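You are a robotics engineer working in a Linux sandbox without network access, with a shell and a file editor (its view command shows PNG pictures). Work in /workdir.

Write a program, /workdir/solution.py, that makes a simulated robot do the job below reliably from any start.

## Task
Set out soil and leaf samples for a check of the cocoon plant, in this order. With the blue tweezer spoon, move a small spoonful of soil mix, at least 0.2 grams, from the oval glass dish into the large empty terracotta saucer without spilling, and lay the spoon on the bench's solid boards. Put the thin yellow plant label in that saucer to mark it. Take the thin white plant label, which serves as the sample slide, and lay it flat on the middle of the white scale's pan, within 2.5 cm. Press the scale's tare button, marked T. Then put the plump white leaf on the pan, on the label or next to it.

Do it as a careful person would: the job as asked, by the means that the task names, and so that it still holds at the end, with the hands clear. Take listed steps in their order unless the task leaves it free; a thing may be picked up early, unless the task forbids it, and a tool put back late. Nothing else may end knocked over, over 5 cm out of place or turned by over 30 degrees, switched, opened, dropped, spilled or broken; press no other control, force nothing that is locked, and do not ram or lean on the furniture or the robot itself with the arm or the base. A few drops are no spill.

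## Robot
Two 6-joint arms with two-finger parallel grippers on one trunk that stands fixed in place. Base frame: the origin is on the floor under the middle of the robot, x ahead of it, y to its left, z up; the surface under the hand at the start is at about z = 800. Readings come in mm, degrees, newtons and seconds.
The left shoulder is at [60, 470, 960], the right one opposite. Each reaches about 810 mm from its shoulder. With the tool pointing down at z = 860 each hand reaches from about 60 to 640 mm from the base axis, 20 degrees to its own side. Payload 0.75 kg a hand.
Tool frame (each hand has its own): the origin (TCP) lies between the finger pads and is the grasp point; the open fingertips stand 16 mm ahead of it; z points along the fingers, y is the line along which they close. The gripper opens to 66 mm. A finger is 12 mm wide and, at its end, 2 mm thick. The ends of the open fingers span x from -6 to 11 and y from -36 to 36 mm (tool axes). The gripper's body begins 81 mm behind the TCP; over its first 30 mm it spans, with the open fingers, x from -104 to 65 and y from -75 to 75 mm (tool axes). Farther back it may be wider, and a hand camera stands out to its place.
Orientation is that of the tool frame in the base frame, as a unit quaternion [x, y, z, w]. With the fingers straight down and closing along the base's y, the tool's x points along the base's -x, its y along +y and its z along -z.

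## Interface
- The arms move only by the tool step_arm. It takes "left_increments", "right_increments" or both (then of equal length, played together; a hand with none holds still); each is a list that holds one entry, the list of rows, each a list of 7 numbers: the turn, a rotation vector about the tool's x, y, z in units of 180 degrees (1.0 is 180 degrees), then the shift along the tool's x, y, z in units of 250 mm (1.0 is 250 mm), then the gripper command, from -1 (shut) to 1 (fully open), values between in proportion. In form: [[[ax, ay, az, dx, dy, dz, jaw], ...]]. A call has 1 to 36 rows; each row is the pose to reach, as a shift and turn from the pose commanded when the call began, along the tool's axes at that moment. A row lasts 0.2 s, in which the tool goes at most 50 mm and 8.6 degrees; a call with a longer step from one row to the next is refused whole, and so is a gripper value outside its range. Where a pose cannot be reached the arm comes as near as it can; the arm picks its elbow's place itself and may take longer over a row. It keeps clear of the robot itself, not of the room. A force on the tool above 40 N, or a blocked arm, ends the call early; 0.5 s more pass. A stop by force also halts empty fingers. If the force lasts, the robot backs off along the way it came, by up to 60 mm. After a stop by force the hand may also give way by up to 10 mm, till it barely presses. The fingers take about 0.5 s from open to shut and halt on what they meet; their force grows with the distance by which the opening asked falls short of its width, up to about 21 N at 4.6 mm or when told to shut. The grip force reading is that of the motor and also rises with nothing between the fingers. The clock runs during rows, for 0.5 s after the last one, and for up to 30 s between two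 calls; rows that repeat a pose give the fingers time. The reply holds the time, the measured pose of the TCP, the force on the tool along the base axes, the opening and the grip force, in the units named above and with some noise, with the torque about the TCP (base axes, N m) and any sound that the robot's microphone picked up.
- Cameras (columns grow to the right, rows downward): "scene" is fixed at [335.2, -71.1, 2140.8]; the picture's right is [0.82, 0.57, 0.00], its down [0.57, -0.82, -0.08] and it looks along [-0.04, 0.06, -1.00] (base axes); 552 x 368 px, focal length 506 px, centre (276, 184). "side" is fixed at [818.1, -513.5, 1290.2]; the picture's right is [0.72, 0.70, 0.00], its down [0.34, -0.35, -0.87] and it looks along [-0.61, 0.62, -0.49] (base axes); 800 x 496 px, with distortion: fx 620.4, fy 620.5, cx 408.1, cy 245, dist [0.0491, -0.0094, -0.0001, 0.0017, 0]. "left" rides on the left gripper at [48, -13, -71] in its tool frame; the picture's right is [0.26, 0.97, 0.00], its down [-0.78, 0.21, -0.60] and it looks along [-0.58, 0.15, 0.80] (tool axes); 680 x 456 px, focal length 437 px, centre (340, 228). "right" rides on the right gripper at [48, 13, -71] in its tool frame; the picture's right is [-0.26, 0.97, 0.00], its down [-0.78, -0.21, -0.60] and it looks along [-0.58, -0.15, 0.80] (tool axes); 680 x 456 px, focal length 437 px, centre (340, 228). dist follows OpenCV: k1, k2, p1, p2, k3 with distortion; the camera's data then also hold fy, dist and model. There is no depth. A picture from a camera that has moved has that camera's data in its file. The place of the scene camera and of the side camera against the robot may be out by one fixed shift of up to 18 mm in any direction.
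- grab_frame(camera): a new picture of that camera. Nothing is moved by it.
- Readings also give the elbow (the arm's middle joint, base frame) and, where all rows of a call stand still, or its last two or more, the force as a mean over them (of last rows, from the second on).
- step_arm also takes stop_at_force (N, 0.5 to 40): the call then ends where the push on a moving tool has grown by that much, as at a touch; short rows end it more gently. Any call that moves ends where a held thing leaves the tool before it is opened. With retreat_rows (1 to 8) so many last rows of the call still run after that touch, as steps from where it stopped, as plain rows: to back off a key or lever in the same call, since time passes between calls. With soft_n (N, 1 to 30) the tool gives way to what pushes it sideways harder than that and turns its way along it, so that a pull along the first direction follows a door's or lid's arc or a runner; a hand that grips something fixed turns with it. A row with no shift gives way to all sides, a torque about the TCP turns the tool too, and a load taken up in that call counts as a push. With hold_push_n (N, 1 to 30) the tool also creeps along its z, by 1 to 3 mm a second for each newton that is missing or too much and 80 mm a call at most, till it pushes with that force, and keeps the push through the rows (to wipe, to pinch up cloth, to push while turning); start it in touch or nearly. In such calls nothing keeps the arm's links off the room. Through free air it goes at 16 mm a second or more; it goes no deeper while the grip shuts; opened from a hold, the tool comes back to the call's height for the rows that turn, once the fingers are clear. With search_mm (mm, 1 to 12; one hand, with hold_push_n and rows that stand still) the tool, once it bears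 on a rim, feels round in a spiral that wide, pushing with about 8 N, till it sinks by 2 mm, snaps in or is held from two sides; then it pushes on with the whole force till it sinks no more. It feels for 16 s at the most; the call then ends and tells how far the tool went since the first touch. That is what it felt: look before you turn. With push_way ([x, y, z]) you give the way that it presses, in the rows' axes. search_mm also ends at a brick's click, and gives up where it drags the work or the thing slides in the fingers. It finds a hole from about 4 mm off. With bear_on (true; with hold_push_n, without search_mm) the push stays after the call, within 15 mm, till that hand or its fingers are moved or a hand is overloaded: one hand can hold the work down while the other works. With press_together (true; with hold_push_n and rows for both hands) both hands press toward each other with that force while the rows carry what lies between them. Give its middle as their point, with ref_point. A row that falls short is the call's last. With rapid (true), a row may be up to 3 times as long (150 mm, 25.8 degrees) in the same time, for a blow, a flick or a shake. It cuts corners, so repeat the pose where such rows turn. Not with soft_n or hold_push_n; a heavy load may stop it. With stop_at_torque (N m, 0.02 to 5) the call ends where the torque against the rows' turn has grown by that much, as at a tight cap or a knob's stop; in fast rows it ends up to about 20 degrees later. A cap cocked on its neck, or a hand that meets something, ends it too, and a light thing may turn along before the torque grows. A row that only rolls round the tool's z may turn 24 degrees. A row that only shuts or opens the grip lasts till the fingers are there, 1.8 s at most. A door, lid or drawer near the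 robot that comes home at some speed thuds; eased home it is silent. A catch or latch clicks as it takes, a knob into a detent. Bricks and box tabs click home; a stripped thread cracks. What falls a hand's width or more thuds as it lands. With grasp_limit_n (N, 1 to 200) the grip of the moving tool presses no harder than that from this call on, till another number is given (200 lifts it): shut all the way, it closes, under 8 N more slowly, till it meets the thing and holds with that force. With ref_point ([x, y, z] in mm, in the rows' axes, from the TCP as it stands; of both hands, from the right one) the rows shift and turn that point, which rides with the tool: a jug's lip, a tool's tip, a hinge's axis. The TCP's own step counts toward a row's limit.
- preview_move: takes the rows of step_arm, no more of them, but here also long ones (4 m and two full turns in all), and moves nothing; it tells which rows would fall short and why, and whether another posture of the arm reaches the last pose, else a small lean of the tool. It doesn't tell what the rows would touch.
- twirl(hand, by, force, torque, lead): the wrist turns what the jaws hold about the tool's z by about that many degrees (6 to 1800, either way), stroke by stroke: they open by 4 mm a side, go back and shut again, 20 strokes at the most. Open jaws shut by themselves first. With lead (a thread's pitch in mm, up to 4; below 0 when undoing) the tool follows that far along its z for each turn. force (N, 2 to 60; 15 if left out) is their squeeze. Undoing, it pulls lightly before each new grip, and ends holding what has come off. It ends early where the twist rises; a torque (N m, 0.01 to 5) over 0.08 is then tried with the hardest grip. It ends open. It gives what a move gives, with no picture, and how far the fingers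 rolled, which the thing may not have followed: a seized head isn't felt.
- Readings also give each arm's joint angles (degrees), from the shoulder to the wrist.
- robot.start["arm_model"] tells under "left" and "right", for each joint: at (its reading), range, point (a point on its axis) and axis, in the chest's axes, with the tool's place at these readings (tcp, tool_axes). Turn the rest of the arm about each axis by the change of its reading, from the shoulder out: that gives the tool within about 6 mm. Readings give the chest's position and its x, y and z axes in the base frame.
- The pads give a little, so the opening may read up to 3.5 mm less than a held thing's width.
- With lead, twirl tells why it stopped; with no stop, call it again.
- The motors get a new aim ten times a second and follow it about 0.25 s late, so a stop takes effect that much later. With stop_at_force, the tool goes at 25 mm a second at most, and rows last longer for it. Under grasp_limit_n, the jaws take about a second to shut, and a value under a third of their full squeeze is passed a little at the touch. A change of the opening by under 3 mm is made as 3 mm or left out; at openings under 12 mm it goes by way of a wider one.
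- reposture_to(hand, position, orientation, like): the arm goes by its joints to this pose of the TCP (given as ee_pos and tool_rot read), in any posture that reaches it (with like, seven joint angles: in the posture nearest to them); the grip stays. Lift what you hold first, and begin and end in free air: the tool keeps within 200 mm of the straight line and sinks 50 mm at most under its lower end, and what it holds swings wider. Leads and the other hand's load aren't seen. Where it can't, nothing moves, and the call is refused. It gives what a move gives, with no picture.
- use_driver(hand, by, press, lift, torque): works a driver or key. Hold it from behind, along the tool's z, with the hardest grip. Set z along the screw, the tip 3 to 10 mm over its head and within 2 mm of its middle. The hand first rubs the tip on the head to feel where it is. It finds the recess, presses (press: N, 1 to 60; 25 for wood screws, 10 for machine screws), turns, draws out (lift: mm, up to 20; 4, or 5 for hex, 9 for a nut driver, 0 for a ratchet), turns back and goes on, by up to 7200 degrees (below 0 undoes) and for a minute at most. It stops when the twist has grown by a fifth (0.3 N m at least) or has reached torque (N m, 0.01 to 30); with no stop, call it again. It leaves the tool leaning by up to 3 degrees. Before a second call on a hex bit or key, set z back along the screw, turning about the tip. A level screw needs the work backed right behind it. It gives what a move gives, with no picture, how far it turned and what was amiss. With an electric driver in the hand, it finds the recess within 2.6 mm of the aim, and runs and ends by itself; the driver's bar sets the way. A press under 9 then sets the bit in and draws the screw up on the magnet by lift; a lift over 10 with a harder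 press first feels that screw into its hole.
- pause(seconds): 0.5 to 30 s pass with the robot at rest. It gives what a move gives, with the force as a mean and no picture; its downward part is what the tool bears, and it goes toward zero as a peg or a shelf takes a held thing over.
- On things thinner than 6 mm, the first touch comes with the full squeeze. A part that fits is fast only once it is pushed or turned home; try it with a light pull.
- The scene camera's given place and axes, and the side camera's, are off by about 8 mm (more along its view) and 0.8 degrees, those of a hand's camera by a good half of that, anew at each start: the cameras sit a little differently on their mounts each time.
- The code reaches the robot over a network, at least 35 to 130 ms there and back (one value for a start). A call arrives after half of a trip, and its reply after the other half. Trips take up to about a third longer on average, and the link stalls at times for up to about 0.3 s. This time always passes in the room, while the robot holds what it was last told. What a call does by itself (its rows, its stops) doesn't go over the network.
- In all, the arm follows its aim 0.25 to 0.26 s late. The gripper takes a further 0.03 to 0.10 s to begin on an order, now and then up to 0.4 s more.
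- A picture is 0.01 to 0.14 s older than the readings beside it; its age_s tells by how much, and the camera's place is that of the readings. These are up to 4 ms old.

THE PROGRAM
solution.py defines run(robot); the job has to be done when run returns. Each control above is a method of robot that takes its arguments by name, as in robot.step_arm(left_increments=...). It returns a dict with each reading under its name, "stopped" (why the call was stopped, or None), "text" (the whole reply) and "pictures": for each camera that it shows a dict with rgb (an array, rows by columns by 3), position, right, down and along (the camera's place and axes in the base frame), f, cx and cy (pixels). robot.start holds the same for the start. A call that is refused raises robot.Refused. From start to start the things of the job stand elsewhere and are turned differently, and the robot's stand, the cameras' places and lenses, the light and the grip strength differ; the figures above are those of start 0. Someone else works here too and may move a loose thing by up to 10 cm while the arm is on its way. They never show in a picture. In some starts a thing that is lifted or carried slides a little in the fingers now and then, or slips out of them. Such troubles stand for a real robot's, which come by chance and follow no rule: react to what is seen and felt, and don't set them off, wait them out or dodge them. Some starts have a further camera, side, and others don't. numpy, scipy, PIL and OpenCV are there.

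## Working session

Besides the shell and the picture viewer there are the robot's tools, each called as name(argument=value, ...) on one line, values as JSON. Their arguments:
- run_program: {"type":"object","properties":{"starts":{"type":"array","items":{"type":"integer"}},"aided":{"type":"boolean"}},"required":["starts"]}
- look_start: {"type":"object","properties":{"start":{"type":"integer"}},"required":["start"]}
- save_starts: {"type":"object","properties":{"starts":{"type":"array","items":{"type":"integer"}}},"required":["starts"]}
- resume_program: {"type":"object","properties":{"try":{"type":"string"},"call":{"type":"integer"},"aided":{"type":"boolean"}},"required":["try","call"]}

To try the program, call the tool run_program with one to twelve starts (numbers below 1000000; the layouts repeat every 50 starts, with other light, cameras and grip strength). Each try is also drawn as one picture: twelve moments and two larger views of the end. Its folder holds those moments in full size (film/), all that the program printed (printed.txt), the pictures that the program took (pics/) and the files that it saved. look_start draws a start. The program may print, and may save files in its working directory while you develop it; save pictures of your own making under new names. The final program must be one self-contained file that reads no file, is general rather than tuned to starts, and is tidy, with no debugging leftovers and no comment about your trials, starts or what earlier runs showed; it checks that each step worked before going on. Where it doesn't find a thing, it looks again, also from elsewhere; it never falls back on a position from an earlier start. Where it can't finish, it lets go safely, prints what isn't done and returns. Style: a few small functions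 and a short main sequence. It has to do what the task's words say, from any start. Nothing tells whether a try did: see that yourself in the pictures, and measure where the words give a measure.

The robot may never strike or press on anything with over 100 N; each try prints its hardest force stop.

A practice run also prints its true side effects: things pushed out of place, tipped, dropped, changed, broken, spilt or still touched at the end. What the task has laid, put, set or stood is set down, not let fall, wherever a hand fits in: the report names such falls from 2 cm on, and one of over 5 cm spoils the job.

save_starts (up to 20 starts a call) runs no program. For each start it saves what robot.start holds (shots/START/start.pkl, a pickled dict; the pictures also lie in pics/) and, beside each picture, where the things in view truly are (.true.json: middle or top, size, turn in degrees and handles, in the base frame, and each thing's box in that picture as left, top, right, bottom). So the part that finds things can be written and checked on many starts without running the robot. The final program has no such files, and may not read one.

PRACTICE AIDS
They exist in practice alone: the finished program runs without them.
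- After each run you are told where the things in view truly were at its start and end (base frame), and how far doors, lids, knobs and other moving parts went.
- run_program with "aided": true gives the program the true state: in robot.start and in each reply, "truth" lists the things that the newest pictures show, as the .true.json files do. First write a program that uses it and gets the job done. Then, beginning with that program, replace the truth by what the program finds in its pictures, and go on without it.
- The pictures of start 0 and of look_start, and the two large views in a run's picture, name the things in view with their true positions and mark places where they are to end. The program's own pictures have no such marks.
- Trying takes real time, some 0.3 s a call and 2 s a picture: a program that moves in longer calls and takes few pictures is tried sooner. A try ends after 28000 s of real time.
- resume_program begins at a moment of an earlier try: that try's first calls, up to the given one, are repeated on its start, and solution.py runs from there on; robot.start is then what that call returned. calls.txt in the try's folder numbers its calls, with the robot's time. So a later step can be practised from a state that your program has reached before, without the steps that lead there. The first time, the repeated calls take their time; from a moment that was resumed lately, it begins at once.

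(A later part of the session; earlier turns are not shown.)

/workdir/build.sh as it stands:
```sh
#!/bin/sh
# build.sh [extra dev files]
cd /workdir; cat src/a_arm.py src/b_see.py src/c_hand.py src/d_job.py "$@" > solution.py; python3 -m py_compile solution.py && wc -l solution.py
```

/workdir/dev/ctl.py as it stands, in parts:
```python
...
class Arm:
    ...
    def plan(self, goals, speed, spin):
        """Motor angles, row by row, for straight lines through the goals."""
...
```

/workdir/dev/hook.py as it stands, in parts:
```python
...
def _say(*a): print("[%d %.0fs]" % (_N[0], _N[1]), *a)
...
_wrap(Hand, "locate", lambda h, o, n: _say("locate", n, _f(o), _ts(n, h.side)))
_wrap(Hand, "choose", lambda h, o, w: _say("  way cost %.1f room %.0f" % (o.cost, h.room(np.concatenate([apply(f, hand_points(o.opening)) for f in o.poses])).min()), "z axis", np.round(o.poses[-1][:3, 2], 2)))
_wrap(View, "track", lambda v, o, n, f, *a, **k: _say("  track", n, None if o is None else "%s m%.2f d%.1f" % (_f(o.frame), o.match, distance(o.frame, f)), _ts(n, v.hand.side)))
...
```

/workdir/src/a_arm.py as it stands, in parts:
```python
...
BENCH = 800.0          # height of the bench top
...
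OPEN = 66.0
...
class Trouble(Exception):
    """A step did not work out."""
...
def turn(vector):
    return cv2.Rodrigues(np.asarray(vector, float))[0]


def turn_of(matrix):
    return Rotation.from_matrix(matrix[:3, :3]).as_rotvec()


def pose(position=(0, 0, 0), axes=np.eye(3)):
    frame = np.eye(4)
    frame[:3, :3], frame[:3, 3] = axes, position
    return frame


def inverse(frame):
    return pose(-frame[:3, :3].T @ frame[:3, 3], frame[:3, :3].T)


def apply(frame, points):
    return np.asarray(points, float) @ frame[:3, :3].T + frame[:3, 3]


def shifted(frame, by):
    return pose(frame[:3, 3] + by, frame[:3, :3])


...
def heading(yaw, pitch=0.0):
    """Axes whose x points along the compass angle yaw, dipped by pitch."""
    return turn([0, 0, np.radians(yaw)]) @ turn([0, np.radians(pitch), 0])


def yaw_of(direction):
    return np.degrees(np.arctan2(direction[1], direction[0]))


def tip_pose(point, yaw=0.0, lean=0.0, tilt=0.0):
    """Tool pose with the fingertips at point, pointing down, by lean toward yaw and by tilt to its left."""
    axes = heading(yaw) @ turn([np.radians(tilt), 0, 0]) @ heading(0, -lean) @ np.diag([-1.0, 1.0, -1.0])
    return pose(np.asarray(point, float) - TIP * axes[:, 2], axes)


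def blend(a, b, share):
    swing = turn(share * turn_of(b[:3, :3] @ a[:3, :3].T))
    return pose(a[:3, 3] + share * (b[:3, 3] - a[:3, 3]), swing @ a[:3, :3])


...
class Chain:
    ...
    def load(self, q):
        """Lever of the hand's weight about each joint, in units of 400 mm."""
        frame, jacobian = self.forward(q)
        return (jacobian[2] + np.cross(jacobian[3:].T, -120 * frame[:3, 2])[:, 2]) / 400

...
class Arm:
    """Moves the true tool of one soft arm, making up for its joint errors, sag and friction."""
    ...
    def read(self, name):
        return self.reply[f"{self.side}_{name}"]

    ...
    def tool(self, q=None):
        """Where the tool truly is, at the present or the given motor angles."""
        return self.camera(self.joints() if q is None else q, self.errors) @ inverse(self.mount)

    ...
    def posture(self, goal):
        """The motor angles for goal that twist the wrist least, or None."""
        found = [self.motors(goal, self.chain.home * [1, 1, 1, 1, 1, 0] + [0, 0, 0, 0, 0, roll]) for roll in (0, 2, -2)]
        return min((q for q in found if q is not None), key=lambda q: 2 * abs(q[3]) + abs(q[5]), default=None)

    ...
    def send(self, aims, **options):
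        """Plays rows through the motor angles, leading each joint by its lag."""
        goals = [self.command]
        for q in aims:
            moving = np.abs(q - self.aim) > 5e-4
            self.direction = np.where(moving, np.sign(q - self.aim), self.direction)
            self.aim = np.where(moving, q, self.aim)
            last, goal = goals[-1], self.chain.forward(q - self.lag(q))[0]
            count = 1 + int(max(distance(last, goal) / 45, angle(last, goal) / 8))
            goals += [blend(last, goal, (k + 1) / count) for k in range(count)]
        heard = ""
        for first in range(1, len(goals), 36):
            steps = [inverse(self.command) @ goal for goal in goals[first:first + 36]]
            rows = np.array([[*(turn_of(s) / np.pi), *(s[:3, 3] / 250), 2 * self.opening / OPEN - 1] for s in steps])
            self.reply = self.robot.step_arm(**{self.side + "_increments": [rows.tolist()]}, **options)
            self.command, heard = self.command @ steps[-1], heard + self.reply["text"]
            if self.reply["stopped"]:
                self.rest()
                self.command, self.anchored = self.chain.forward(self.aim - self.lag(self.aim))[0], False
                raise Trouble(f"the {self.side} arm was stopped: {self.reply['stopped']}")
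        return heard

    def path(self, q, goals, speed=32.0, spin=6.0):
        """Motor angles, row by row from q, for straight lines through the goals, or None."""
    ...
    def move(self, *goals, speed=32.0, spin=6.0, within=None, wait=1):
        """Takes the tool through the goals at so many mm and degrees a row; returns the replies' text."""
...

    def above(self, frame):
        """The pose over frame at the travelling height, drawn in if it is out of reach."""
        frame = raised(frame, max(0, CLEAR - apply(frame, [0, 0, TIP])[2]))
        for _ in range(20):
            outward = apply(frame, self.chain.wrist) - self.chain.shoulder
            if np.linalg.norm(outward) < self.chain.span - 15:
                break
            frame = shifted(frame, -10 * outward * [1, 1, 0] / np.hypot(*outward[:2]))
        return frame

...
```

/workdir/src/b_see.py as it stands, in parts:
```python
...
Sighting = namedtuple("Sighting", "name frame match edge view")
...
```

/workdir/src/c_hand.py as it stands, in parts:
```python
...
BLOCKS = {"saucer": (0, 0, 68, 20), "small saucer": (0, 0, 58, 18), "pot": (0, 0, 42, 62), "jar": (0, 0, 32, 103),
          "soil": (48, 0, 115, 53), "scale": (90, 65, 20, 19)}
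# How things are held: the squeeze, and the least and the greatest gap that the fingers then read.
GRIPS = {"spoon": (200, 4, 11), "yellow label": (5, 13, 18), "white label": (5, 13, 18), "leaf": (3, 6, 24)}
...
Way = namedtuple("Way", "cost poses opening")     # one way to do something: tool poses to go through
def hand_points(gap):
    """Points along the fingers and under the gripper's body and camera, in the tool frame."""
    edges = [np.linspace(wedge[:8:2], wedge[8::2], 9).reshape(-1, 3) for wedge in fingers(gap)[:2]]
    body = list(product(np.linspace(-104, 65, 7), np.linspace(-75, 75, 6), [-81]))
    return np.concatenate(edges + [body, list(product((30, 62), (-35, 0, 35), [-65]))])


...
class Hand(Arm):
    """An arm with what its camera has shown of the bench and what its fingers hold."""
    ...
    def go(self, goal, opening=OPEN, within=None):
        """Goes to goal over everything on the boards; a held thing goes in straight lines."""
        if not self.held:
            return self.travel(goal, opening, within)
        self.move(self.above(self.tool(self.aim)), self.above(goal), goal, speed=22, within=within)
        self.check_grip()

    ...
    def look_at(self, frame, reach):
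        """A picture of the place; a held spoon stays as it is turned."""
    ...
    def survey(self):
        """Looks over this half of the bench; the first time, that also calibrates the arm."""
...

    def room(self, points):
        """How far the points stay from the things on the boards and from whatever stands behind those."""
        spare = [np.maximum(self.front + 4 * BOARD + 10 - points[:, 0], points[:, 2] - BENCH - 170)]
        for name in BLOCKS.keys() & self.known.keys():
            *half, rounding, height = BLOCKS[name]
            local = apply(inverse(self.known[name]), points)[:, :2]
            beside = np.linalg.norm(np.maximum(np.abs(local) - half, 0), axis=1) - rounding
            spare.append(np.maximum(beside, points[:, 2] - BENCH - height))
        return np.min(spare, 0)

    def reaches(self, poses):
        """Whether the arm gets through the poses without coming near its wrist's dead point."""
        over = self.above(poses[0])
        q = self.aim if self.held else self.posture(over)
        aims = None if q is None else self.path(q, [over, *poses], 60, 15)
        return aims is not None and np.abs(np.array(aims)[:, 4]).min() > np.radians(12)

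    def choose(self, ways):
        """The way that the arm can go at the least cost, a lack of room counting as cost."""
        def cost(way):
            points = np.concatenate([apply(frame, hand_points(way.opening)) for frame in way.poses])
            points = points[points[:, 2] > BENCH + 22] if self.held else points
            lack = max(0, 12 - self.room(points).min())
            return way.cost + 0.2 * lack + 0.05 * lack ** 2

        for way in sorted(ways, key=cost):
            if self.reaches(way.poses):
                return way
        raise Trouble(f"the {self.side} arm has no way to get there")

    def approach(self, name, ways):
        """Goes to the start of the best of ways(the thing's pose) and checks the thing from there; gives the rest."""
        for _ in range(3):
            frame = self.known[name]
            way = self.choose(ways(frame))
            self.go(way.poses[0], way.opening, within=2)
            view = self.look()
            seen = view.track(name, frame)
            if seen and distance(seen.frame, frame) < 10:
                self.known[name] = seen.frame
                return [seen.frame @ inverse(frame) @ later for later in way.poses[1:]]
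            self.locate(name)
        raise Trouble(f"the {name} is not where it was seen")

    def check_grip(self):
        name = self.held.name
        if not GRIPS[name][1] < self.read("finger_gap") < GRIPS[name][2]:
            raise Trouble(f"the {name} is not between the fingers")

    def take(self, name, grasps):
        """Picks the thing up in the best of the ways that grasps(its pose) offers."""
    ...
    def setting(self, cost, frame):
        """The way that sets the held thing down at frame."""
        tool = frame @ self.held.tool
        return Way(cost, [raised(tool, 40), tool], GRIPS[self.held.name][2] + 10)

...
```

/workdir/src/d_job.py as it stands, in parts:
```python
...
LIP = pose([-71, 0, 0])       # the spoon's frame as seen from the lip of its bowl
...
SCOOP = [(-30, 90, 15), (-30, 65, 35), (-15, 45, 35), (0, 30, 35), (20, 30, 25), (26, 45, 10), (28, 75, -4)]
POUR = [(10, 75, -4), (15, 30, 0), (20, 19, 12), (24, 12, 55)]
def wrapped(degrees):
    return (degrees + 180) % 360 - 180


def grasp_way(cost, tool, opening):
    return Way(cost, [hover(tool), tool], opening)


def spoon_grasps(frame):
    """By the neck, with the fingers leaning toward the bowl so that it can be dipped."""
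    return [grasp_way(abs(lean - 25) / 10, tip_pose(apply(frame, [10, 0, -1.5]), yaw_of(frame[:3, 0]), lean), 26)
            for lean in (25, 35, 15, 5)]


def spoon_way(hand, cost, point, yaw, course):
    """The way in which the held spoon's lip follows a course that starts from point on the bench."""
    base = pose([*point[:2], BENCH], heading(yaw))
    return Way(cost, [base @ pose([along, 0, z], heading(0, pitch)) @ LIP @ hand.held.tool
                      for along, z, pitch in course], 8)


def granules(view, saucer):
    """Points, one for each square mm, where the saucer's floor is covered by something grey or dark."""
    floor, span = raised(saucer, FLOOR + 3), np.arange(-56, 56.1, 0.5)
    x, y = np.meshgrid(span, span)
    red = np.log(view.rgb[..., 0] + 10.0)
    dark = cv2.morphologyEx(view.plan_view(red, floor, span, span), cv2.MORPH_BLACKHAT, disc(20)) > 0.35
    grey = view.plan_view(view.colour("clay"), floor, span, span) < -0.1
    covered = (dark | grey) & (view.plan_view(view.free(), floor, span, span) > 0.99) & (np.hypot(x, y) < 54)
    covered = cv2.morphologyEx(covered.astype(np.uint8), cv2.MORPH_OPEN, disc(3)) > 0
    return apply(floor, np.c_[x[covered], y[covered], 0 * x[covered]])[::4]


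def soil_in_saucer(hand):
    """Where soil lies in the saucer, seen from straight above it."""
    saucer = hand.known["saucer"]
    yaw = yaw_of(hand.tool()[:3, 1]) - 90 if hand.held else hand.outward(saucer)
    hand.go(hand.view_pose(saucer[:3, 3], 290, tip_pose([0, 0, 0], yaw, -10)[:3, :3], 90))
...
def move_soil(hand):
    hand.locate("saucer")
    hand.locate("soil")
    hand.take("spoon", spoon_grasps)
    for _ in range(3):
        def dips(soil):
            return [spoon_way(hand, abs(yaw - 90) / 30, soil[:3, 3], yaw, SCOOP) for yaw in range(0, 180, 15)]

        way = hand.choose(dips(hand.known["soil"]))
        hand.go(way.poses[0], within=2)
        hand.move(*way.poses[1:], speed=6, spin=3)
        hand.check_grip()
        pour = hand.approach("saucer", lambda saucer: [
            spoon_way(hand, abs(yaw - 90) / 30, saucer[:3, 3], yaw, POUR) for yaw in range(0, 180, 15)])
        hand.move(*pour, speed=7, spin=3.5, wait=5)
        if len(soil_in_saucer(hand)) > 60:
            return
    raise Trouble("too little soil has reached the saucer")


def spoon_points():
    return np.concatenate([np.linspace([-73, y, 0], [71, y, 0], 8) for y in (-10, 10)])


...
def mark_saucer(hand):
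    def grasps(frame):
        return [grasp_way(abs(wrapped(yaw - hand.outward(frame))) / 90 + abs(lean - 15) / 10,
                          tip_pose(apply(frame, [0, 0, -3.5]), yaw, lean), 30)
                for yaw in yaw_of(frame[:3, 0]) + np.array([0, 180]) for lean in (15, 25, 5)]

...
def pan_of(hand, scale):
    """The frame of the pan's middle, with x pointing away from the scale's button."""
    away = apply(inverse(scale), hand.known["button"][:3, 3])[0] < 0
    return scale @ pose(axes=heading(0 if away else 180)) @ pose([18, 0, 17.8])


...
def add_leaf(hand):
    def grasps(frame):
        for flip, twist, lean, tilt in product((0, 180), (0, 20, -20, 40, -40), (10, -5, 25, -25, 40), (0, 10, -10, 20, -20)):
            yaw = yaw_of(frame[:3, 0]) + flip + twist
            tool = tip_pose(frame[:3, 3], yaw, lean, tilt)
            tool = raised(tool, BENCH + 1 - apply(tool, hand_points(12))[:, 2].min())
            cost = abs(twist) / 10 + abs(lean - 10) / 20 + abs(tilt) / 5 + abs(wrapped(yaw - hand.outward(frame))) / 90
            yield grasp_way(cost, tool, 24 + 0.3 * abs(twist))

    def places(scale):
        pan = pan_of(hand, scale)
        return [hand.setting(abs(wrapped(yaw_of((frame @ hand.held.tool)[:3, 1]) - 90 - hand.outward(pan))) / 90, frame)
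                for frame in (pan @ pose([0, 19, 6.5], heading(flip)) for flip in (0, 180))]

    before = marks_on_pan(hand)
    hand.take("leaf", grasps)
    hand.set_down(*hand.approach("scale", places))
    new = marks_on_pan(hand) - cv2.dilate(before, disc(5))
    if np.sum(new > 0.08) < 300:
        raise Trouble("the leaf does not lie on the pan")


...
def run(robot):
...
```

```bash
cd /workdir && python3 - <<'EOF'
p='src/a_arm.py'; s=open(p).read()
old=s[s.index("        heard = \"\"\n"):s.index("            if self.reply[\"stopped\"]:")]
new='''        heard = ""
        for batch in (goals[first:first + 36] for first in range(1, len(goals), 36)):
            steps = [inverse(self.command) @ goal for goal in batch]
            rows = np.array([[*(turn_of(s) / np.pi), *(s[:3, 3] / 250), 2 * self.opening / OPEN - 1] for s in steps])
            self.reply = self.robot.step_arm(**{self.side + "_increments": [rows.tolist()]}, **options)
            self.command, heard = batch[-1], heard + self.reply["text"]
'''
s=s.replace(old,new)
s=s.replace('''    swing = turn(share * turn_of(b[:3, :3] @ a[:3, :3].T))
    return pose(a[:3, 3] + share * (b[:3, 3] - a[:3, 3]), swing @ a[:3, :3])''','''    swing = turn((1 - share) * turn_of(a[:3, :3] @ b[:3, :3].T))
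    return pose(a[:3, 3] + share * (b[:3, 3] - a[:3, 3]), swing @ b[:3, :3])''')
open(p,'w').write(s)
EOF
cat > dev/plan.py <<'EOF'
# offline: runs the job's motion planning on all layouts with perfect perception
import pickle,sys,time,types
exec(''.join(open('/workdir/src/'+f).read() for f in ('a_arm.py','b_see.py','c_hand.py','d_job.py')))
np.set_printoptions(precision=1,suppress=True,linewidth=200)
LAY=pickle.load(open('/workdir/dev/layouts.pkl','rb'))
def world(l):
    W={}
    def P(n,z,pitch=0,dy=0): t=l[n]; return pose([*t['centre'][:2],z],heading(t.get('yaw',0)+dy,pitch))
    sc=P('kitchen scale',800,0,90)
    R=dict(saucer=P('pot saucer',800),pot=P('little terracotta pot',800),soil=P('oval glass dish',837),spoon=P('tweezer spoon',805)); R['yellow label']=P('plant label',861)
    L=dict(scale=sc,button=P('kitchen scale tare button',800),pot=P('little terracotta potL',800),soil=R['soil'],leaf=P('cocoon plant leaf',805),jar=shifted(sc,[210,265,0]))
    L['small saucer']=shifted(sc,[235,100,0]); L['white label']=P('plant labelL',848.5,-76)
    return dict(right=R,left=L),sc[0,3]-170,shifted(sc,[185,-675,0])
class FV:
    def __init__(s,h): s.h=h
    def track(s,n,f,*a,**k): return Sighting(n,f,1,None,s)
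    def find(s,n,height=None): return [Sighting(n,s.h.known[n if height is None else 'saucer'],1,None,s)]
def send(self,aims,**o):
    for q in aims:
        T=self.tool(q); P=apply(T,hand_points(self.opening if self.opening else 10))
        if self.known:
            r=self.room(P); k=r.argmin()
            if r[k]<STAT.get(STEP[0],(1e9,))[0]: STAT[STEP[0]]=(r[k],)
        c=np.maximum(np.linalg.norm(P[:,:2]-CREAM[:2,3],axis=1)-60,P[:,2]-917).min(); STAT['cream']=min(STAT.get('cream',(1e9,)),(c,))
        STAT['q5']=min(STAT.get('q5',(1e9,)),(abs(np.degrees(q[4])),)); STAT['q4']=max(STAT.get('q4',(0,)),(abs(np.degrees(q[3])),))
    self.aim=aims[-1]; ROWS[0]+=len(aims); return 'click'
Arm.send=send; Arm.anchor=lambda s:None; Arm.settle=lambda *a:None
_j=Arm.joints
Arm.joints=lambda s: s.aim if hasattr(s,'aim') else _j(s)
_r=Arm.read
Arm.read=lambda s,n: ({'spoon':7,'leaf':10}.get(s.held.name,16) if s.held else s.opening) if n=='finger_gap' else _r(s,n)
Hand.look=lambda s:FV(s)
_s=Hand.survey
Hand.sight=lambda s,v,n:[Sighting(k,f,1,None,None) for k,f in W[s.side].items()]
def cal(s,v): s.front=FRONT
Hand.calibrate=cal
granules=lambda v,s: apply(s,np.random.rand(100,3)*8+[0,25,0])
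marks=[0]
def marks_on_pan(h):
    h.look_at(pan_of(h,h.known['scale']),260); marks[0]+=1; m=np.zeros((249,249),np.float32)
    if marks[0]%3!=2: m[110:140,110:140]=1
    return m
_c=Hand.choose
def choose(s,w):
    w=list(w); o=_c(s,w); z=o.poses[-1][:3,2]; WAYS.append('%.1f'%o.cost); return o
Hand.choose=choose
_a=attempt
def attempt(h,step):
    STEP[0]=step.__name__; return _a(h,step)
STEP=['']
if __name__=='__main__':
  for i in map(int,sys.argv[1:]) if sys.argv[1:] else range(50):
    st=pickle.load(open(f'/workdir/shots/{i}/start.pkl','rb'))
    W,FRONT,CREAM=world(LAY[i]); STAT={}; ROWS=[0]; WAYS=[]; marks[0]=0; t=time.time()
    print(i,end=' ')
    try: run(types.SimpleNamespace(start=st,Refused=KeyError))
    except Trouble as e: print('EXC',e)
    print('   ',' '.join('%s %.0f'%(k.split('_')[-1],v[0]) for k,v in STAT.items()),'| ways',' '.join(WAYS),'| rows',ROWS[0],'%.0fs'%(time.time()-t))
EOF
python3 dev/plan.py 0 16
```

```text
0 move_soil: the right arm has no way to get there
move_soil: the right arm has no way to get there
move_soil: the right arm has no way to get there
move_soil: the right arm has no way to get there
Not done: move_soil, lay_spoon, mark_saucer, lay_slide, press_tare, add_leaf
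    cream 62 q5 22 q4 43 soil 50 | ways 0.0 0.0 0.0 0.0 | rows 689 1sTraceback (most recent call last):
  File "/workdir/dev/plan.py", line 54, in <module>
    W,FRONT,CREAM=world(LAY[i]); STAT={}; ROWS=[0]; WAYS=[]; marks[0]=0; t=time.time()
                  ~~~~~^^^^^^^^
  File "/workdir/dev/plan.py", line 11, in world
    L=dict(scale=sc,button=P('kitchen scale tare button',800),pot=P('little terracotta potL',800),soil=R['soil'],leaf=P('cocoon plant leaf',805),jar=shifted(sc,[210,265,0]))
                                                                  ~^^^^^^^^^^^^^^^^^^^^^^^^^^^^^^
  File "/workdir/dev/plan.py", line 8, in P
    def P(n,z,pitch=0,dy=0): t=l[n]; return pose([*t['centre'][:2],z],heading(t.get('yaw',0)+dy,pitch))
                               ~^^^
KeyError: 'little terracotta potL'
```

```bash
cd /workdir && python3 - <<'EOF'
s=open('dev/plan.py').read()
s=s.replace("pot=P('little terracotta potL',800)","pot=shifted(sc,[230,-70,0])").replace("pot=P('little terracotta pot',800)","pot=shifted(sc,[180,-420,0])")
open('dev/plan.py','w').write(s)
EOF
cat > /tmp/t.py <<'EOF'
import sys; sys.argv=['x']; __name__='x'
exec(open('/workdir/dev/plan.py').read())
st=pickle.load(open('/workdir/shots/0/start.pkl','rb')); W,FRONT,CREAM=world(LAY[0]); STAT={}; ROWS=[0]; WAYS=[]
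h=Hand(types.SimpleNamespace(start=st),'right',[],[]); h.survey(); h.take('spoon',spoon_grasps)
print(np.degrees(h.aim), h.held.tool)
for yaw in (0,45,90,135):
    w=spoon_way(h,0,h.known['soil'][:3,3],yaw,SCOOP); q=h.aim
    for p in [h.above(w.poses[0])]+w.poses:
        a=h.path(q,[p],60,15)
        if a is None: print(yaw,'fail',p[:3,3],p[:3,2], np.linalg.norm(apply(p,h.chain.wrist)-h.chain.shoulder),h.chain.span); break
        q=a[-1]; print(yaw,p[:3,3],np.degrees(q))
EOF
python3 /tmp/t.py
```

```text
[ 46.7   5.1 130.8  33.6  28.2 -66. ] [[-0.9  0.   0.4  3.2]
 [ 0.   1.  -0.   0. ]
 [-0.4 -0.  -0.9 13. ]
 [ 0.   0.   0.   1. ]]
0 [313.9  35.8 950.8] [66.3 44.6 42.2 -9.1 89.2 66. ]
0 [317.9  45.  920.1] [66.3 48.  41.8 -9.1 86.2 66.5]
0 fail [331.9  45.  914.5] [-0.2 -0.  -1. ] 618.2697001941779 605.7543930152412
45 [344.9 -20.1 950.8] [58.4 30.7 66.8 -2.4 72.8 13.9]
45 [344.9 -20.1 920.1] [58.4 31.9 70.7 -2.5 67.7 14.1]
45 [354.8 -10.2 914.5] [ 56.5  58.6  22.7   2.1 108.5  12. ]
45 fail [365.4   0.4 894.5] [-0.1 -0.1 -1. ] 609.2806446953722 605.7543930152412
90 [410.  -47.1 950.8] [ 48.2  36.3  57.1   6.7  79.2 -42.7]
90 [410.  -47.1 920.1] [ 48.2  37.2  61.6   6.9  73.9 -43.3]
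90 fail [410.  -33.1 914.5] [ 0.  -0.2 -1. ] 606.644591908737 605.7543930152412
135 [432.  -61.8 950.8] [ 44.4  44.3  42.8  10.   93.  -90.1]
135 fail [475.1 -20.1 920.1] [-0.1  0.1 -1. ] 631.6764810363538 605.7543930152412
```

```bash
cd /workdir && python3 - <<'EOF'
p='src/d_job.py'; s=open(p).read()
old=s[s.index("def spoon_grasps"):s.index("def granules")]
new='''def spoon_grasps(frame):
    """By the neck, with the fingers leaning toward the bowl so that it can be dipped."""
    return [grasp_way(abs(lean - 38) / 10, tip_pose(apply(frame, [10, 0, -1]), yaw_of(frame[:3, 0]), lean), 26)
            for lean in (38, 30, 20, 10)]


def spoon_course(point, yaw, course):
    """The spoon's poses when its lip follows a course that is laid out from a point on the bench."""
    base = pose([*point[:2], BENCH], heading(yaw))
    return [base @ pose([along, 0, z], heading(0, pitch)) @ LIP for along, z, pitch in course]


def scoops(hand, soil):
    """Strokes in which the spoon stays clear of the dish's wall, the more central the better."""
    for dx, dy, yaw in product(range(-90, 91, 15), range(-45, 46, 15), range(0, 120, 15)):
        spoons = spoon_course(apply(soil, [dx, dy, 0]), yaw, SCOOP)
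        points = np.concatenate([apply(spoon, spoon_points()) for spoon in spoons])
        low = apply(inverse(soil), points[points[:, 2] < BENCH + 62])
        outermost = np.hypot(low[:, 0] / 138, low[:, 1] / 96).max()
        if outermost < 0.9:
            yield Way(10 * max(outermost, 0.6) + abs(yaw - 60) / 60, [spoon @ hand.held.tool for spoon in spoons], 8)


def pours(hand, saucer):
    return [Way(abs(yaw - 90) / 30, [spoon @ hand.held.tool for spoon in spoon_course(saucer[:3, 3], yaw, POUR)], 8)
            for yaw in range(0, 180, 15)]


'''
s=s.replace(old,new)
old=s[s.index("        def dips(soil):"):s.index("        hand.move(*pour, speed=7")]
new='''        way = hand.choose(scoops(hand, hand.known["soil"]))
        hand.go(way.poses[0], within=2)
        hand.move(*way.poses[1:], speed=6, spin=3)
        hand.check_grip()
        pour = hand.approach("saucer", lambda saucer: pours(hand, saucer))
'''
s=s.replace(old,new)
s=s.replace("np.linspace([-73, y, 0], [71, y, 0], 8)","np.linspace([-73, y, 0], [71, y, 0], 12)")
open(p,'w').write(s)
p='src/c_hand.py'; s=open(p).read()
s=s.replace('''        over = self.above(poses[0])
        q = self.aim''','''        if not all(map(self.in_reach, poses)):
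            return False
        over = self.above(poses[0])
        q = self.aim''')
open(p,'w').write(s)
p='src/a_arm.py'; s=open(p).read()
s=s.replace('''    def above(self, frame):''','''    def in_reach(self, frame):
        """Whether the wrist gets there with the elbow still well bent."""
        return np.linalg.norm(apply(frame, self.chain.wrist) - self.chain.shoulder) < self.chain.span - 15

    def above(self, frame):''')
old=s[s.index("        for _ in range(20):\n            outward"):s.index("        return frame\n\n    def travel")]
new='''        for _ in range(20):
            outward = (apply(frame, self.chain.wrist) - self.chain.shoulder) * [1, 1, 0]
            frame = frame if self.in_reach(frame) else shifted(frame, -10 * outward / np.linalg.norm(outward))
'''
s=s.replace(old,new)
open(p,'w').write(s)
EOF
python3 dev/plan.py 2>&1 | paste - - | cut -c1-230
```

```text
0 All done.	    cream 33 q5 16 q4 99 soil -1 spoon 55 saucer -13 slide 0 tare -1 leaf 1 | ways 0.0 6.0 0.0 0.0 0.4 0.5 0.0 0.0 0.0 1.2 0.3 | rows 1165 2s
1 All done.	    cream 16 q5 12 q4 89 soil -1 spoon 39 saucer -12 slide 0 tare -1 leaf 1 | ways 0.0 6.0 0.0 0.0 1.3 0.0 0.0 0.0 0.0 0.9 0.4 | rows 1224 2s
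2 All done.	    cream 11 q5 16 q4 99 soil -1 spoon 21 saucer -13 slide 0 tare -1 leaf 1 | ways 0.0 6.0 0.0 0.0 0.4 0.0 0.0 0.0 0.0 0.1 0.3 | rows 1152 2s
3 All done.	    cream 50 q5 16 q4 89 soil 1 spoon 51 saucer -12 slide 0 tare -1 leaf 1 | ways 1.8 6.4 0.0 1.0 1.3 0.5 0.0 0.0 0.0 0.2 0.4 | rows 1136 2s
4 All done.	    cream 17 q5 16 q4 99 soil -1 spoon 14 saucer -13 slide 0 tare -1 leaf 1 | ways 0.0 6.0 0.0 0.0 0.4 0.0 0.0 0.0 0.0 1.1 0.3 | rows 1175 2s
5 add_leaf: the left arm has no way to get there	add_leaf: the left arm has no way to get there
add_leaf: the left arm has no way to get there	add_leaf: the left arm has no way to get there
Not done: add_leaf	    cream 33 q5 12 q4 89 soil -1 spoon 43 saucer -12 slide 0 tare -1 leaf 7 | ways 0.0 6.0 0.0 3.0 1.3 0.5 0.0 0.0 0.0 3.6 3.6 3.6 3.6 | rows 1624 3s
6 All done.	    cream 33 q5 13 q4 81 soil -1 spoon 39 saucer -12 slide 0 tare -1 leaf 1 | ways 0.0 6.0 0.0 0.0 1.3 0.5 0.0 0.0 0.0 1.1 0.4 | rows 1182 2s
7 All done.	    cream 33 q5 12 q4 89 soil -1 spoon 21 saucer -12 slide 0 tare -1 leaf -0 | ways 0.0 6.0 0.0 0.0 1.3 0.5 0.0 0.0 0.0 4.7 0.4 | rows 1207 2s
8 All done.	    cream 35 q5 16 q4 80 soil 1 spoon 42 saucer -12 slide 0 tare -1 leaf 0 | ways 1.8 6.0 0.0 1.0 1.3 0.5 0.0 0.0 0.0 3.4 0.4 | rows 1144 2s
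9 All done.	    cream 33 q5 12 q4 103 soil -1 spoon 35 saucer -12 slide 0 tare -1 leaf 1 | ways 0.0 6.0 0.0 1.0 1.3 0.5 0.0 0.0 0.0 2.8 0.1 | rows 1178 2s
10 All done.	    cream 10 q5 12 q4 89 soil -1 spoon 11 saucer -12 slide 0 tare -1 leaf 1 | ways 0.0 6.0 0.0 0.0 1.3 0.5 0.0 0.0 0.0 0.1 0.4 | rows 1170 2s
11 All done.	    cream 46 q5 12 q4 89 soil -1 spoon 32 saucer -12 slide 0 tare -1 leaf 1 | ways 0.0 6.0 0.0 0.0 1.3 0.0 0.0 0.0 0.0 0.6 0.4 | rows 1185 2s
12 All done.	    cream 33 q5 16 q4 99 soil -1 spoon 21 saucer -13 slide 0 tare -1 leaf 1 | ways 0.0 6.0 0.0 1.0 0.4 0.5 0.0 0.0 0.0 0.8 0.3 | rows 1167 2s
13 All done.	    cream 33 q5 12 q4 89 soil -1 spoon 53 saucer -12 slide 0 tare -1 leaf 0 | ways 0.0 6.0 0.0 1.0 1.3 0.5 0.0 0.0 0.0 7.1 0.8 | rows 1234 2s
14 All done.	    cream 33 q5 12 q4 89 soil -1 spoon 15 saucer -12 slide 0 tare -1 leaf 1 | ways 0.0 6.0 0.0 0.0 1.3 0.5 0.0 0.0 0.0 2.4 0.4 | rows 1222 2s
15 All done.	    cream 33 q5 13 q4 81 soil -1 spoon 56 saucer -12 slide 0 tare -1 leaf 1 | ways 0.0 6.0 0.0 1.0 1.3 0.5 0.0 0.0 0.0 0.6 0.4 | rows 1174 2s
16 All done.	    cream 33 q5 16 q4 84 soil -1 spoon 57 saucer -13 slide 0 tare -1 leaf -4 | ways 0.0 6.0 0.0 1.0 0.3 0.5 0.0 0.0 0.0 9.8 0.1 | rows 1213 2s
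17 All done.	    cream 33 q5 17 q4 82 soil -1 spoon 79 saucer -14 slide 0 tare -1 leaf 0 | ways 0.0 6.0 0.0 0.0 1.3 0.5 0.0 0.0 0.0 3.0 0.3 | rows 1167 2s
18 All done.	    cream 33 q5 14 q4 82 soil -1 spoon 21 saucer -14 slide 0 tare -1 leaf 1 | ways 0.0 6.0 0.0 1.0 1.3 0.5 0.0 0.0 0.0 0.6 0.3 | rows 1153 2s
19 All done.	    cream 19 q5 14 q4 85 soil -1 spoon 39 saucer -14 slide 0 tare -1 leaf 1 | ways 0.0 6.0 0.0 0.0 1.3 0.0 0.0 0.0 0.0 0.9 0.3 | rows 1161 2s
20 All done.	    cream 8 q5 12 q4 89 soil -1 spoon 41 saucer -12 slide 0 tare -1 leaf 1 | ways 0.0 6.0 0.0 0.0 1.3 0.5 0.0 0.0 0.0 0.8 0.4 | rows 1223 2s
21 All done.	    cream 33 q5 20 q4 87 soil -1 spoon 26 saucer -14 slide 0 tare -1 leaf 1 | ways 0.0 6.3 0.0 0.0 1.3 0.5 0.0 0.0 0.0 0.1 0.3 | rows 1131 2s
22 All done.	    cream 24 q5 17 q4 92 soil -1 spoon 57 saucer -12 slide 0 tare -1 leaf 1 | ways 0.0 6.0 0.0 0.0 1.3 0.0 0.0 0.0 0.0 1.4 0.4 | rows 1197 2s
23 All done.	    cream 6 q5 16 q4 74 soil -1 spoon 27 saucer -13 slide 0 tare -1 leaf 0 | ways 0.0 6.0 0.0 1.0 0.3 0.5 0.0 0.0 0.0 2.8 0.4 | rows 1194 2s
24 All done.	    cream 20 q5 19 q4 82 soil 1 spoon 57 saucer -14 slide 0 tare -1 leaf 1 | ways 1.8 8.5 0.0 1.0 1.3 0.5 0.0 0.0 0.0 1.6 0.3 | rows 1134 2s
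25 move_soil: the right arm has no way to get there	move_soil: the right arm has no way to get there
move_soil: the right arm has no way to get there	move_soil: the right arm has no way to get there
Not done: move_soil, lay_spoon, mark_saucer, lay_slide, press_tare, add_leaf	    cream 96 q5 36 q4 67 soil 30 | ways 0.0 0.0 0.0 0.0 | rows 781 3s
26 All done.	    cream 31 q5 12 q4 102 soil -1 spoon 33 saucer -12 slide 0 tare -1 leaf 1 | ways 0.0 6.0 0.0 0.0 1.3 0.0 0.0 0.0 0.0 0.9 0.4 | rows 1177 2s
27 All done.	    cream 33 q5 12 q4 89 soil -1 spoon 12 saucer -12 slide 0 tare -1 leaf 1 | ways 0.0 6.0 0.0 1.0 1.3 0.5 0.0 0.0 0.0 0.0 0.4 | rows 1172 2s
28 All done.	    cream 9 q5 13 q4 80 soil -1 spoon 39 saucer -12 slide 0 tare -1 leaf 1 | ways 0.0 6.0 0.0 2.0 1.3 0.5 0.0 0.0 0.0 1.0 0.4 | rows 1195 2s
29 All done.	    cream 33 q5 13 q4 81 soil -1 spoon 21 saucer -12 slide 0 tare -1 leaf 0 | ways 0.0 6.0 0.0 0.0 1.3 0.5 0.0 0.0 0.0 4.4 0.4 | rows 1223 2s
30 All done.	    cream 43 q5 13 q4 99 soil 1 spoon 42 saucer -13 slide 0 tare -1 leaf 0 | ways 1.8 9.9 0.0 0.0 0.4 0.5 0.0 0.0 0.0 2.8 0.3 | rows 1115 2s
31 All done.	    cream 6 q5 19 q4 102 soil -1 spoon 36 saucer -12 slide 0 tare -1 leaf 0 | ways 0.0 6.0 0.0 0.0 1.3 0.5 0.0 0.0 0.0 3.1 0.4 | rows 1138 2s
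32 move_soil: the right arm has no way to get there	move_soil: the right arm has no way to get there
move_soil: the right arm has no way to get there	move_soil: the right arm has no way to get there
Not done: move_soil, lay_spoon, mark_saucer, lay_slide, press_tare, add_leaf	    cream 96 q5 23 q4 26 soil 41 | ways 1.8 1.8 1.8 1.8 | rows 675 3s
33 All done.	    cream 33 q5 13 q4 99 soil -1 spoon 35 saucer -13 slide 0 tare -1 leaf 0 | ways 0.0 6.0 0.0 0.0 0.4 0.5 0.0 0.0 0.0 2.8 0.3 | rows 1167 2s
34 All done.	    cream 43 q5 17 q4 82 soil -1 spoon 32 saucer -14 slide 0 tare -1 leaf 1 | ways 0.0 6.0 0.0 0.0 1.3 0.0 0.0 0.0 0.0 0.2 0.3 | rows 1131 2s
35 All done.	    cream 33 q5 13 q4 81 soil -1 spoon 29 saucer -12 slide 0 tare -1 leaf 1 | ways 0.0 6.0 0.0 0.0 1.3 0.5 0.0 0.0 0.0 0.2 0.4 | rows 1159 2s
36 All done.	    cream 33 q5 12 q4 89 soil -1 spoon 65 saucer -12 slide 0 tare -1 leaf 1 | ways 0.0 6.0 0.0 0.0 1.3 0.0 0.0 0.0 0.0 5.1 0.8 | rows 1215 2s
37 All done.	    cream 33 q5 18 q4 92 soil -1 spoon 56 saucer -14 slide 0 tare -1 leaf 1 | ways 0.0 7.2 0.0 0.0 1.3 0.5 0.0 0.0 0.0 1.7 0.3 | rows 1197 2s
38 All done.	    cream 33 q5 16 q4 99 soil -1 spoon 16 saucer -13 slide 0 tare -1 leaf 0 | ways 0.0 6.0 0.0 0.0 0.4 0.5 0.0 0.0 0.0 3.0 0.3 | rows 1155 2s
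39 All done.	    cream 33 q5 14 q4 89 soil -1 spoon 56 saucer -12 slide 0 tare -1 leaf 0 | ways 0.0 6.0 0.0 1.0 1.3 0.5 0.0 0.0 0.0 2.6 0.4 | rows 1182 2s
40 All done.	    cream 33 q5 12 q4 102 soil -1 spoon 26 saucer -12 slide 0 tare -1 leaf 1 | ways 0.0 6.0 0.0 0.0 1.3 0.5 0.0 0.0 0.0 1.7 0.4 | rows 1192 2s
41 All done.	    cream 33 q5 12 q4 89 soil -1 spoon 49 saucer -12 slide 0 tare -1 leaf 1 | ways 0.0 6.0 0.0 0.0 1.3 0.0 0.0 0.0 0.0 0.3 0.4 | rows 1196 2s
42 All done.	    cream 33 q5 13 q4 89 soil -1 spoon 37 saucer -12 slide 0 tare -1 leaf 1 | ways 0.0 6.0 0.0 0.0 1.3 0.5 0.0 0.0 0.0 1.5 0.4 | rows 1193 2s
43 All done.	    cream 22 q5 13 q4 80 soil -1 spoon 53 saucer -12 slide 0 tare -1 leaf 1 | ways 0.0 6.0 0.0 0.0 1.3 0.0 0.0 0.0 0.0 0.3 0.4 | rows 1176 2s
44 All done.	    cream 33 q5 12 q4 89 soil -1 spoon 70 saucer -12 slide 0 tare -1 leaf 1 | ways 0.0 6.0 0.0 0.0 1.3 0.5 0.0 0.0 0.0 0.8 0.4 | rows 1199 2s
45 All done.	    cream 73 q5 14 q4 97 soil -1 spoon 89 saucer -12 slide 0 tare -1 leaf 0 | ways 0.0 6.2 2.5 0.0 1.3 0.5 0.0 0.0 0.0 2.8 0.4 | rows 1191 3s
46 All done.	    cream 8 q5 12 q4 89 soil -1 spoon 21 saucer -12 slide 0 tare -1 leaf 1 | ways 0.0 6.0 0.0 2.0 1.3 0.0 0.0 0.0 0.0 0.1 0.4 | rows 1186 2s
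47 All done.	    cream 33 q5 17 q4 82 soil -1 spoon 52 saucer -14 slide 0 tare -1 leaf 1 | ways 0.0 6.0 0.0 0.0 1.3 0.5 0.0 0.0 0.0 1.6 0.3 | rows 1153 2s
48 All done.	    cream 33 q5 12 q4 89 soil -1 spoon 73 saucer -12 slide 0 tare -1 leaf 1 | ways 0.0 6.0 0.0 2.0 1.3 0.5 0.0 0.0 0.0 1.1 0.4 | rows 1197 2s
49 All done.	    cream 27 q5 17 q4 82 soil -1 spoon 17 saucer -14 slide 0 tare -1 leaf 1 | ways 0.0 6.0 0.0 0.0 1.3 0.5 0.0 0.0 0.0 0.6 0.3 | rows 1143 2s
```

```bash
cd /workdir && python3 - <<'EOF'
p='src/c_hand.py'; s=open(p).read()
s=s.replace('''    def room(self, points):
        """How far the points stay from the things on the boards and from whatever stands behind those."""''','''    def room(self, points, but=None):
        """How far the points stay from the things on the boards, but one, and from whatever stands behind those."""''')
s=s.replace("for name in BLOCKS.keys() & self.known.keys():","for name in BLOCKS.keys() & self.known.keys() - {but}:")
s=s.replace('''    def choose(self, ways):
        """The way that the arm can go at the least cost, a lack of room counting as cost."""''','''    def choose(self, ways, into=None):
        """The way that the arm can go at the least cost; a lack of room, except in the thing it goes into, costs too."""''')
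s=s.replace('''            points = points[points[:, 2] > BENCH + 22] if self.held else points
            lack = max(0, 12 - self.room(points).min())''','''            lack = max(0, 12 - self.room(points, into).min())''')
s=s.replace("way = self.choose(ways(frame))","way = self.choose(ways(frame), SUPPORTS.get(name, name))")
s=s.replace('''# How things are held''','''SUPPORTS = {"yellow label": "pot", "button": "scale"}
# How things are held''')
open(p,'w').write(s)
p='src/d_job.py'; s=open(p).read()
s=s.replace('hand.choose(scoops(hand, hand.known["soil"]))','hand.choose(scoops(hand, hand.known["soil"]), "soil")')
s=s.replace("abs(lean - 15) / 10,","abs(lean - 25) / 10,").replace("for lean in (15, 25, 5)]","for lean in (25, 15, 5)]")
old=s[s.index("        pan = pan_of(hand, scale)\n        return [hand.setting(abs(wrapped"):s.index("    before = marks_on_pan(hand)")]
new='''        pan = pan_of(hand, scale)
        for yaw, aside in product(range(0, 360, 30), (19, -19)):
            way = hand.setting(0, pan @ pose([0, aside, 6.5], heading(yaw)))
            twist = wrapped(yaw_of(way.poses[0][:3, 1]) - 90 - hand.outward(pan))
            yield way._replace(cost=2 * abs(np.sin(np.radians(yaw))) + abs(twist) / 90)

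'''
s=s.replace(old,new)
s=s.replace("for lean in (38, 30, 20, 10)]","for lean in (38, 30, 25, 20, 10)]")
old=s[s.index("    for dx, dy, yaw in product(range(-90"):s.index("def pours")]
new='''    for dx, dy, yaw, flatter in product(range(-90, 91, 15), range(-60, 61, 15), range(0, 180, 15), (0, 10)):
        spoons = spoon_course(apply(soil, [dx, dy, 0]), yaw, np.minimum(SCOOP, [99, 99, 35 - flatter]))
        points = np.concatenate([apply(spoon, spoon_points()) for spoon in spoons])
        low = apply(inverse(soil), points[points[:, 2] < BENCH + 62])
        outermost = np.hypot(low[:, 0] / 138, low[:, 1] / 96).max()
        if outermost < 0.9:
            cost = 10 * max(outermost, 0.6) + abs(yaw - 60) / 60 + flatter / 5
            yield Way(cost, [spoon @ hand.held.tool for spoon in spoons], 8)


'''
s=s.replace(old,new)
open(p,'w').write(s)
s=open('dev/plan.py').read()
s=s.replace("(abs(np.degrees(q[4])),))","(abs(np.degrees(q[4])),STEP[0],ROWS[0]))").replace("v[0]) for k,v","v[0])+str(v[1:] or '') for k,v")
s=s.replace("def choose(s,w):\n    w=list(w); o=_c(s,w)","def choose(s,w,*a):\n    w=list(w); o=_c(s,w,*a)")
open('dev/plan.py','w').write(s)
s=open('dev/hook.py').read()
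s=s.replace('lambda h, o, w: _say("  way cost','lambda h, o, w, *a: _say("  way cost').replace("for f in o.poses])).min())","for f in o.poses]), *a).min())")
open('dev/hook.py','w').write(s)
EOF
python3 dev/plan.py 0 1 3 5 6 16 23 25 30 32 45 2>&1 | paste - - | cut -c1-230
```

```text
0 All done.	    cream 33 q5 16('move_soil', 273) q4 99 soil -1 spoon 55 saucer -14 slide 0 tare -1 leaf 1 | ways 0.0 6.0 0.0 0.0 0.4 0.5 0.0 0.0 0.0 1.2 0.3 | rows 1167 4s
1 All done.	    cream 22 q5 12('move_soil', 328) q4 89 soil -1 spoon 39 saucer -14 slide 0 tare -1 leaf 1 | ways 0.0 6.0 0.0 0.0 0.3 0.0 0.0 0.0 0.0 0.9 0.4 | rows 1232 4s
3 All done.	    cream 50 q5 16('move_soil', 256) q4 89 soil 1 spoon 51 saucer -14 slide 0 tare -1 leaf 1 | ways 1.8 6.4 0.0 1.0 0.3 0.5 0.0 0.0 0.0 0.2 0.4 | rows 1145 3s
5 All done.	    cream 33 q5 12('move_soil', 334) q4 101 soil -1 spoon 43 saucer -14 slide 0 tare -1 leaf 1 | ways 0.0 6.0 0.0 3.0 0.3 0.5 0.0 0.0 0.0 3.6 0.1 | rows 1230 4s
6 All done.	    cream 33 q5 13('move_soil', 308) q4 81 soil -1 spoon 39 saucer -14 slide 0 tare -1 leaf 1 | ways 0.0 6.0 0.0 0.0 0.3 0.5 0.0 0.0 0.0 1.1 0.4 | rows 1191 3s
16 All done.	    cream 33 q5 16('move_soil', 331) q4 84 soil -1 spoon 57 saucer -14 slide 0 tare -1 leaf -4 | ways 0.0 6.0 0.0 1.0 0.3 0.5 0.0 0.0 0.0 9.8 0.1 | rows 1212 3s
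23 All done.	    cream 6 q5 16('move_soil', 316) q4 74 soil -1 spoon 27 saucer -14 slide 0 tare -1 leaf 0 | ways 0.0 6.0 0.0 1.0 0.3 0.5 0.0 0.0 0.0 2.8 0.4 | rows 1193 3s
25 All done.	    cream 33 q5 23('move_soil', 291) q4 92 soil -1 spoon 32 saucer -14 slide 0 tare -1 leaf 1 | ways 0.0 9.4 0.0 0.0 0.3 0.5 0.0 0.0 0.0 1.1 0.3 | rows 1150 3s
30 All done.	    cream 39 q5 13('move_soil', 226) q4 99 soil 0 spoon 43 saucer -14 slide 0 tare -1 leaf 0 | ways 1.3 8.3 0.0 0.0 0.4 0.5 0.0 0.0 0.0 2.8 0.3 | rows 1118 3s
32 All done.	    cream 11 q5 16('move_soil', 225) q4 92 soil 0 spoon 45 saucer -14 slide 0 tare -1 leaf 1 | ways 1.3 11.9 0.0 0.0 0.3 0.4 0.0 0.0 0.0 0.5 0.3 | rows 1119 4s
45 All done.	    cream 73 q5 14('move_soil', 380) q4 97 soil -1 spoon 89 saucer -14 slide 0 tare -1 leaf 0 | ways 0.0 6.2 2.5 0.0 0.3 0.5 0.0 0.0 0.0 2.8 0.4 | rows 1200 4s
```

```bash
cd /workdir && python3 - <<'EOF'
p='src/c_hand.py'; s=open(p).read()
old=s[s.index("    def reaches(self, poses):"):s.index("    def approach(")]
new='''    def strain(self, poses):
        """What it costs that the arm comes near its wrist's dead point on the way through the poses."""
        if not all(map(self.in_reach, poses)):
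            return np.inf
        over = self.above(poses[0])
        q = self.aim if self.held else self.posture(over)
        aims = None if q is None else self.path(q, [over, *poses], 60, 15)
        bend = 0 if aims is None else np.degrees(np.abs(np.array(aims)[:, 4]).min())
        return max(0, 25 - bend) / 6 if bend > 10 else np.inf

    def choose(self, ways, into=None):
        """The way that costs least, counting strain and a lack of room, except in the thing that it leads into."""
        def with_room(way):
            points = np.concatenate([apply(frame, hand_points(way.opening)) for frame in way.poses])
            lack = max(0, 12 - self.room(points, into).min())
            return way._replace(cost=way.cost + 0.2 * lack + 0.05 * lack ** 2)

        best = Way(np.inf, None, None)
        for way in sorted(map(with_room, ways), key=lambda way: way.cost):
            if way.cost >= best.cost:
                break
            best = min(best, way._replace(cost=way.cost + self.strain(way.poses)), key=lambda way: way.cost)
        if best.poses is None:
            raise Trouble(f"the {self.side} arm has no way to get there")
        return best

'''
s=s.replace(old,new)
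open(p,'w').write(s)
s=open('dev/plan.py').read()
s=s.replace("(1e9,)),(c,))","(1e9,)),(c,STEP[0],ROWS[0]))")
open('dev/plan.py','w').write(s)
EOF
python3 dev/plan.py 1 3 16 23 30 32 45 2>&1 | paste - - | cut -c1-250; ./build.sh dev/hook.py
```

```text
1 All done.	    cream 22('move_soil', 404) q5 26('move_soil', 329) q4 89 soil -1 spoon 39 saucer -14 slide 0 tare -1 leaf 1 | ways 0.0 6.2 0.0 0.0 0.3 0.2 0.0 0.0 0.0 0.9 0.4 | rows 1238 4s
3 All done.	    cream 59('move_soil', 339) q5 30('move_soil', 252) q4 89 soil 1 spoon 47 saucer -14 slide 0 tare -1 leaf 1 | ways 2.8 7.0 5.4 1.0 0.3 0.8 0.0 0.0 0.0 0.2 0.4 | rows 1155 3s
16 All done.	    cream 33('move_soil', 370) q5 24('add_leaf', 1150) q4 84 soil -1 spoon 57 saucer -14 slide 0 tare -1 leaf -4 | ways 0.0 6.2 0.0 1.0 0.3 0.8 0.0 0.0 0.0 26.1 1.3 | rows 1212 4s
23 All done.	    cream 6('move_soil', 354) q5 31('move_soil', 313) q4 74 soil -1 spoon 27 saucer -14 slide 0 tare -1 leaf 0 | ways 0.0 6.2 0.0 1.0 0.3 0.6 0.0 0.0 0.0 4.9 0.4 | rows 1196 4s
30 All done.	    cream 43('move_soil', 318) q5 21('move_soil', 224) q4 99 soil 1 spoon 42 saucer -14 slide 0 tare -1 leaf -0 | ways 2.5 8.8 0.0 0.7 0.4 0.8 0.0 0.0 0.0 6.5 1.0 | rows 1120 3s
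32 move_soil: the right arm has no way to get there	move_soil: the right arm has no way to get there
move_soil: the right arm has no way to get there	move_soil: the right arm has no way to get there
Not done: move_soil, lay_spoon, mark_saucer, lay_slide, press_tare, add_leaf	    cream 96('move_soil', 66) q5 23('move_soil', 223) q4 26 soil 41 | ways 2.1 2.1 2.1 2.1 | rows 675 8s
45 All done.	    cream 33('move_soil', 354) q5 25('move_soil', 313) q4 87 soil -1 spoon 89 saucer -14 slide 0 tare -1 leaf 0 | ways 0.0 6.2 0.0 0.0 0.3 0.8 0.0 0.0 0.0 3.6 0.4 | rows 1211 4s
1173 solution.py
```

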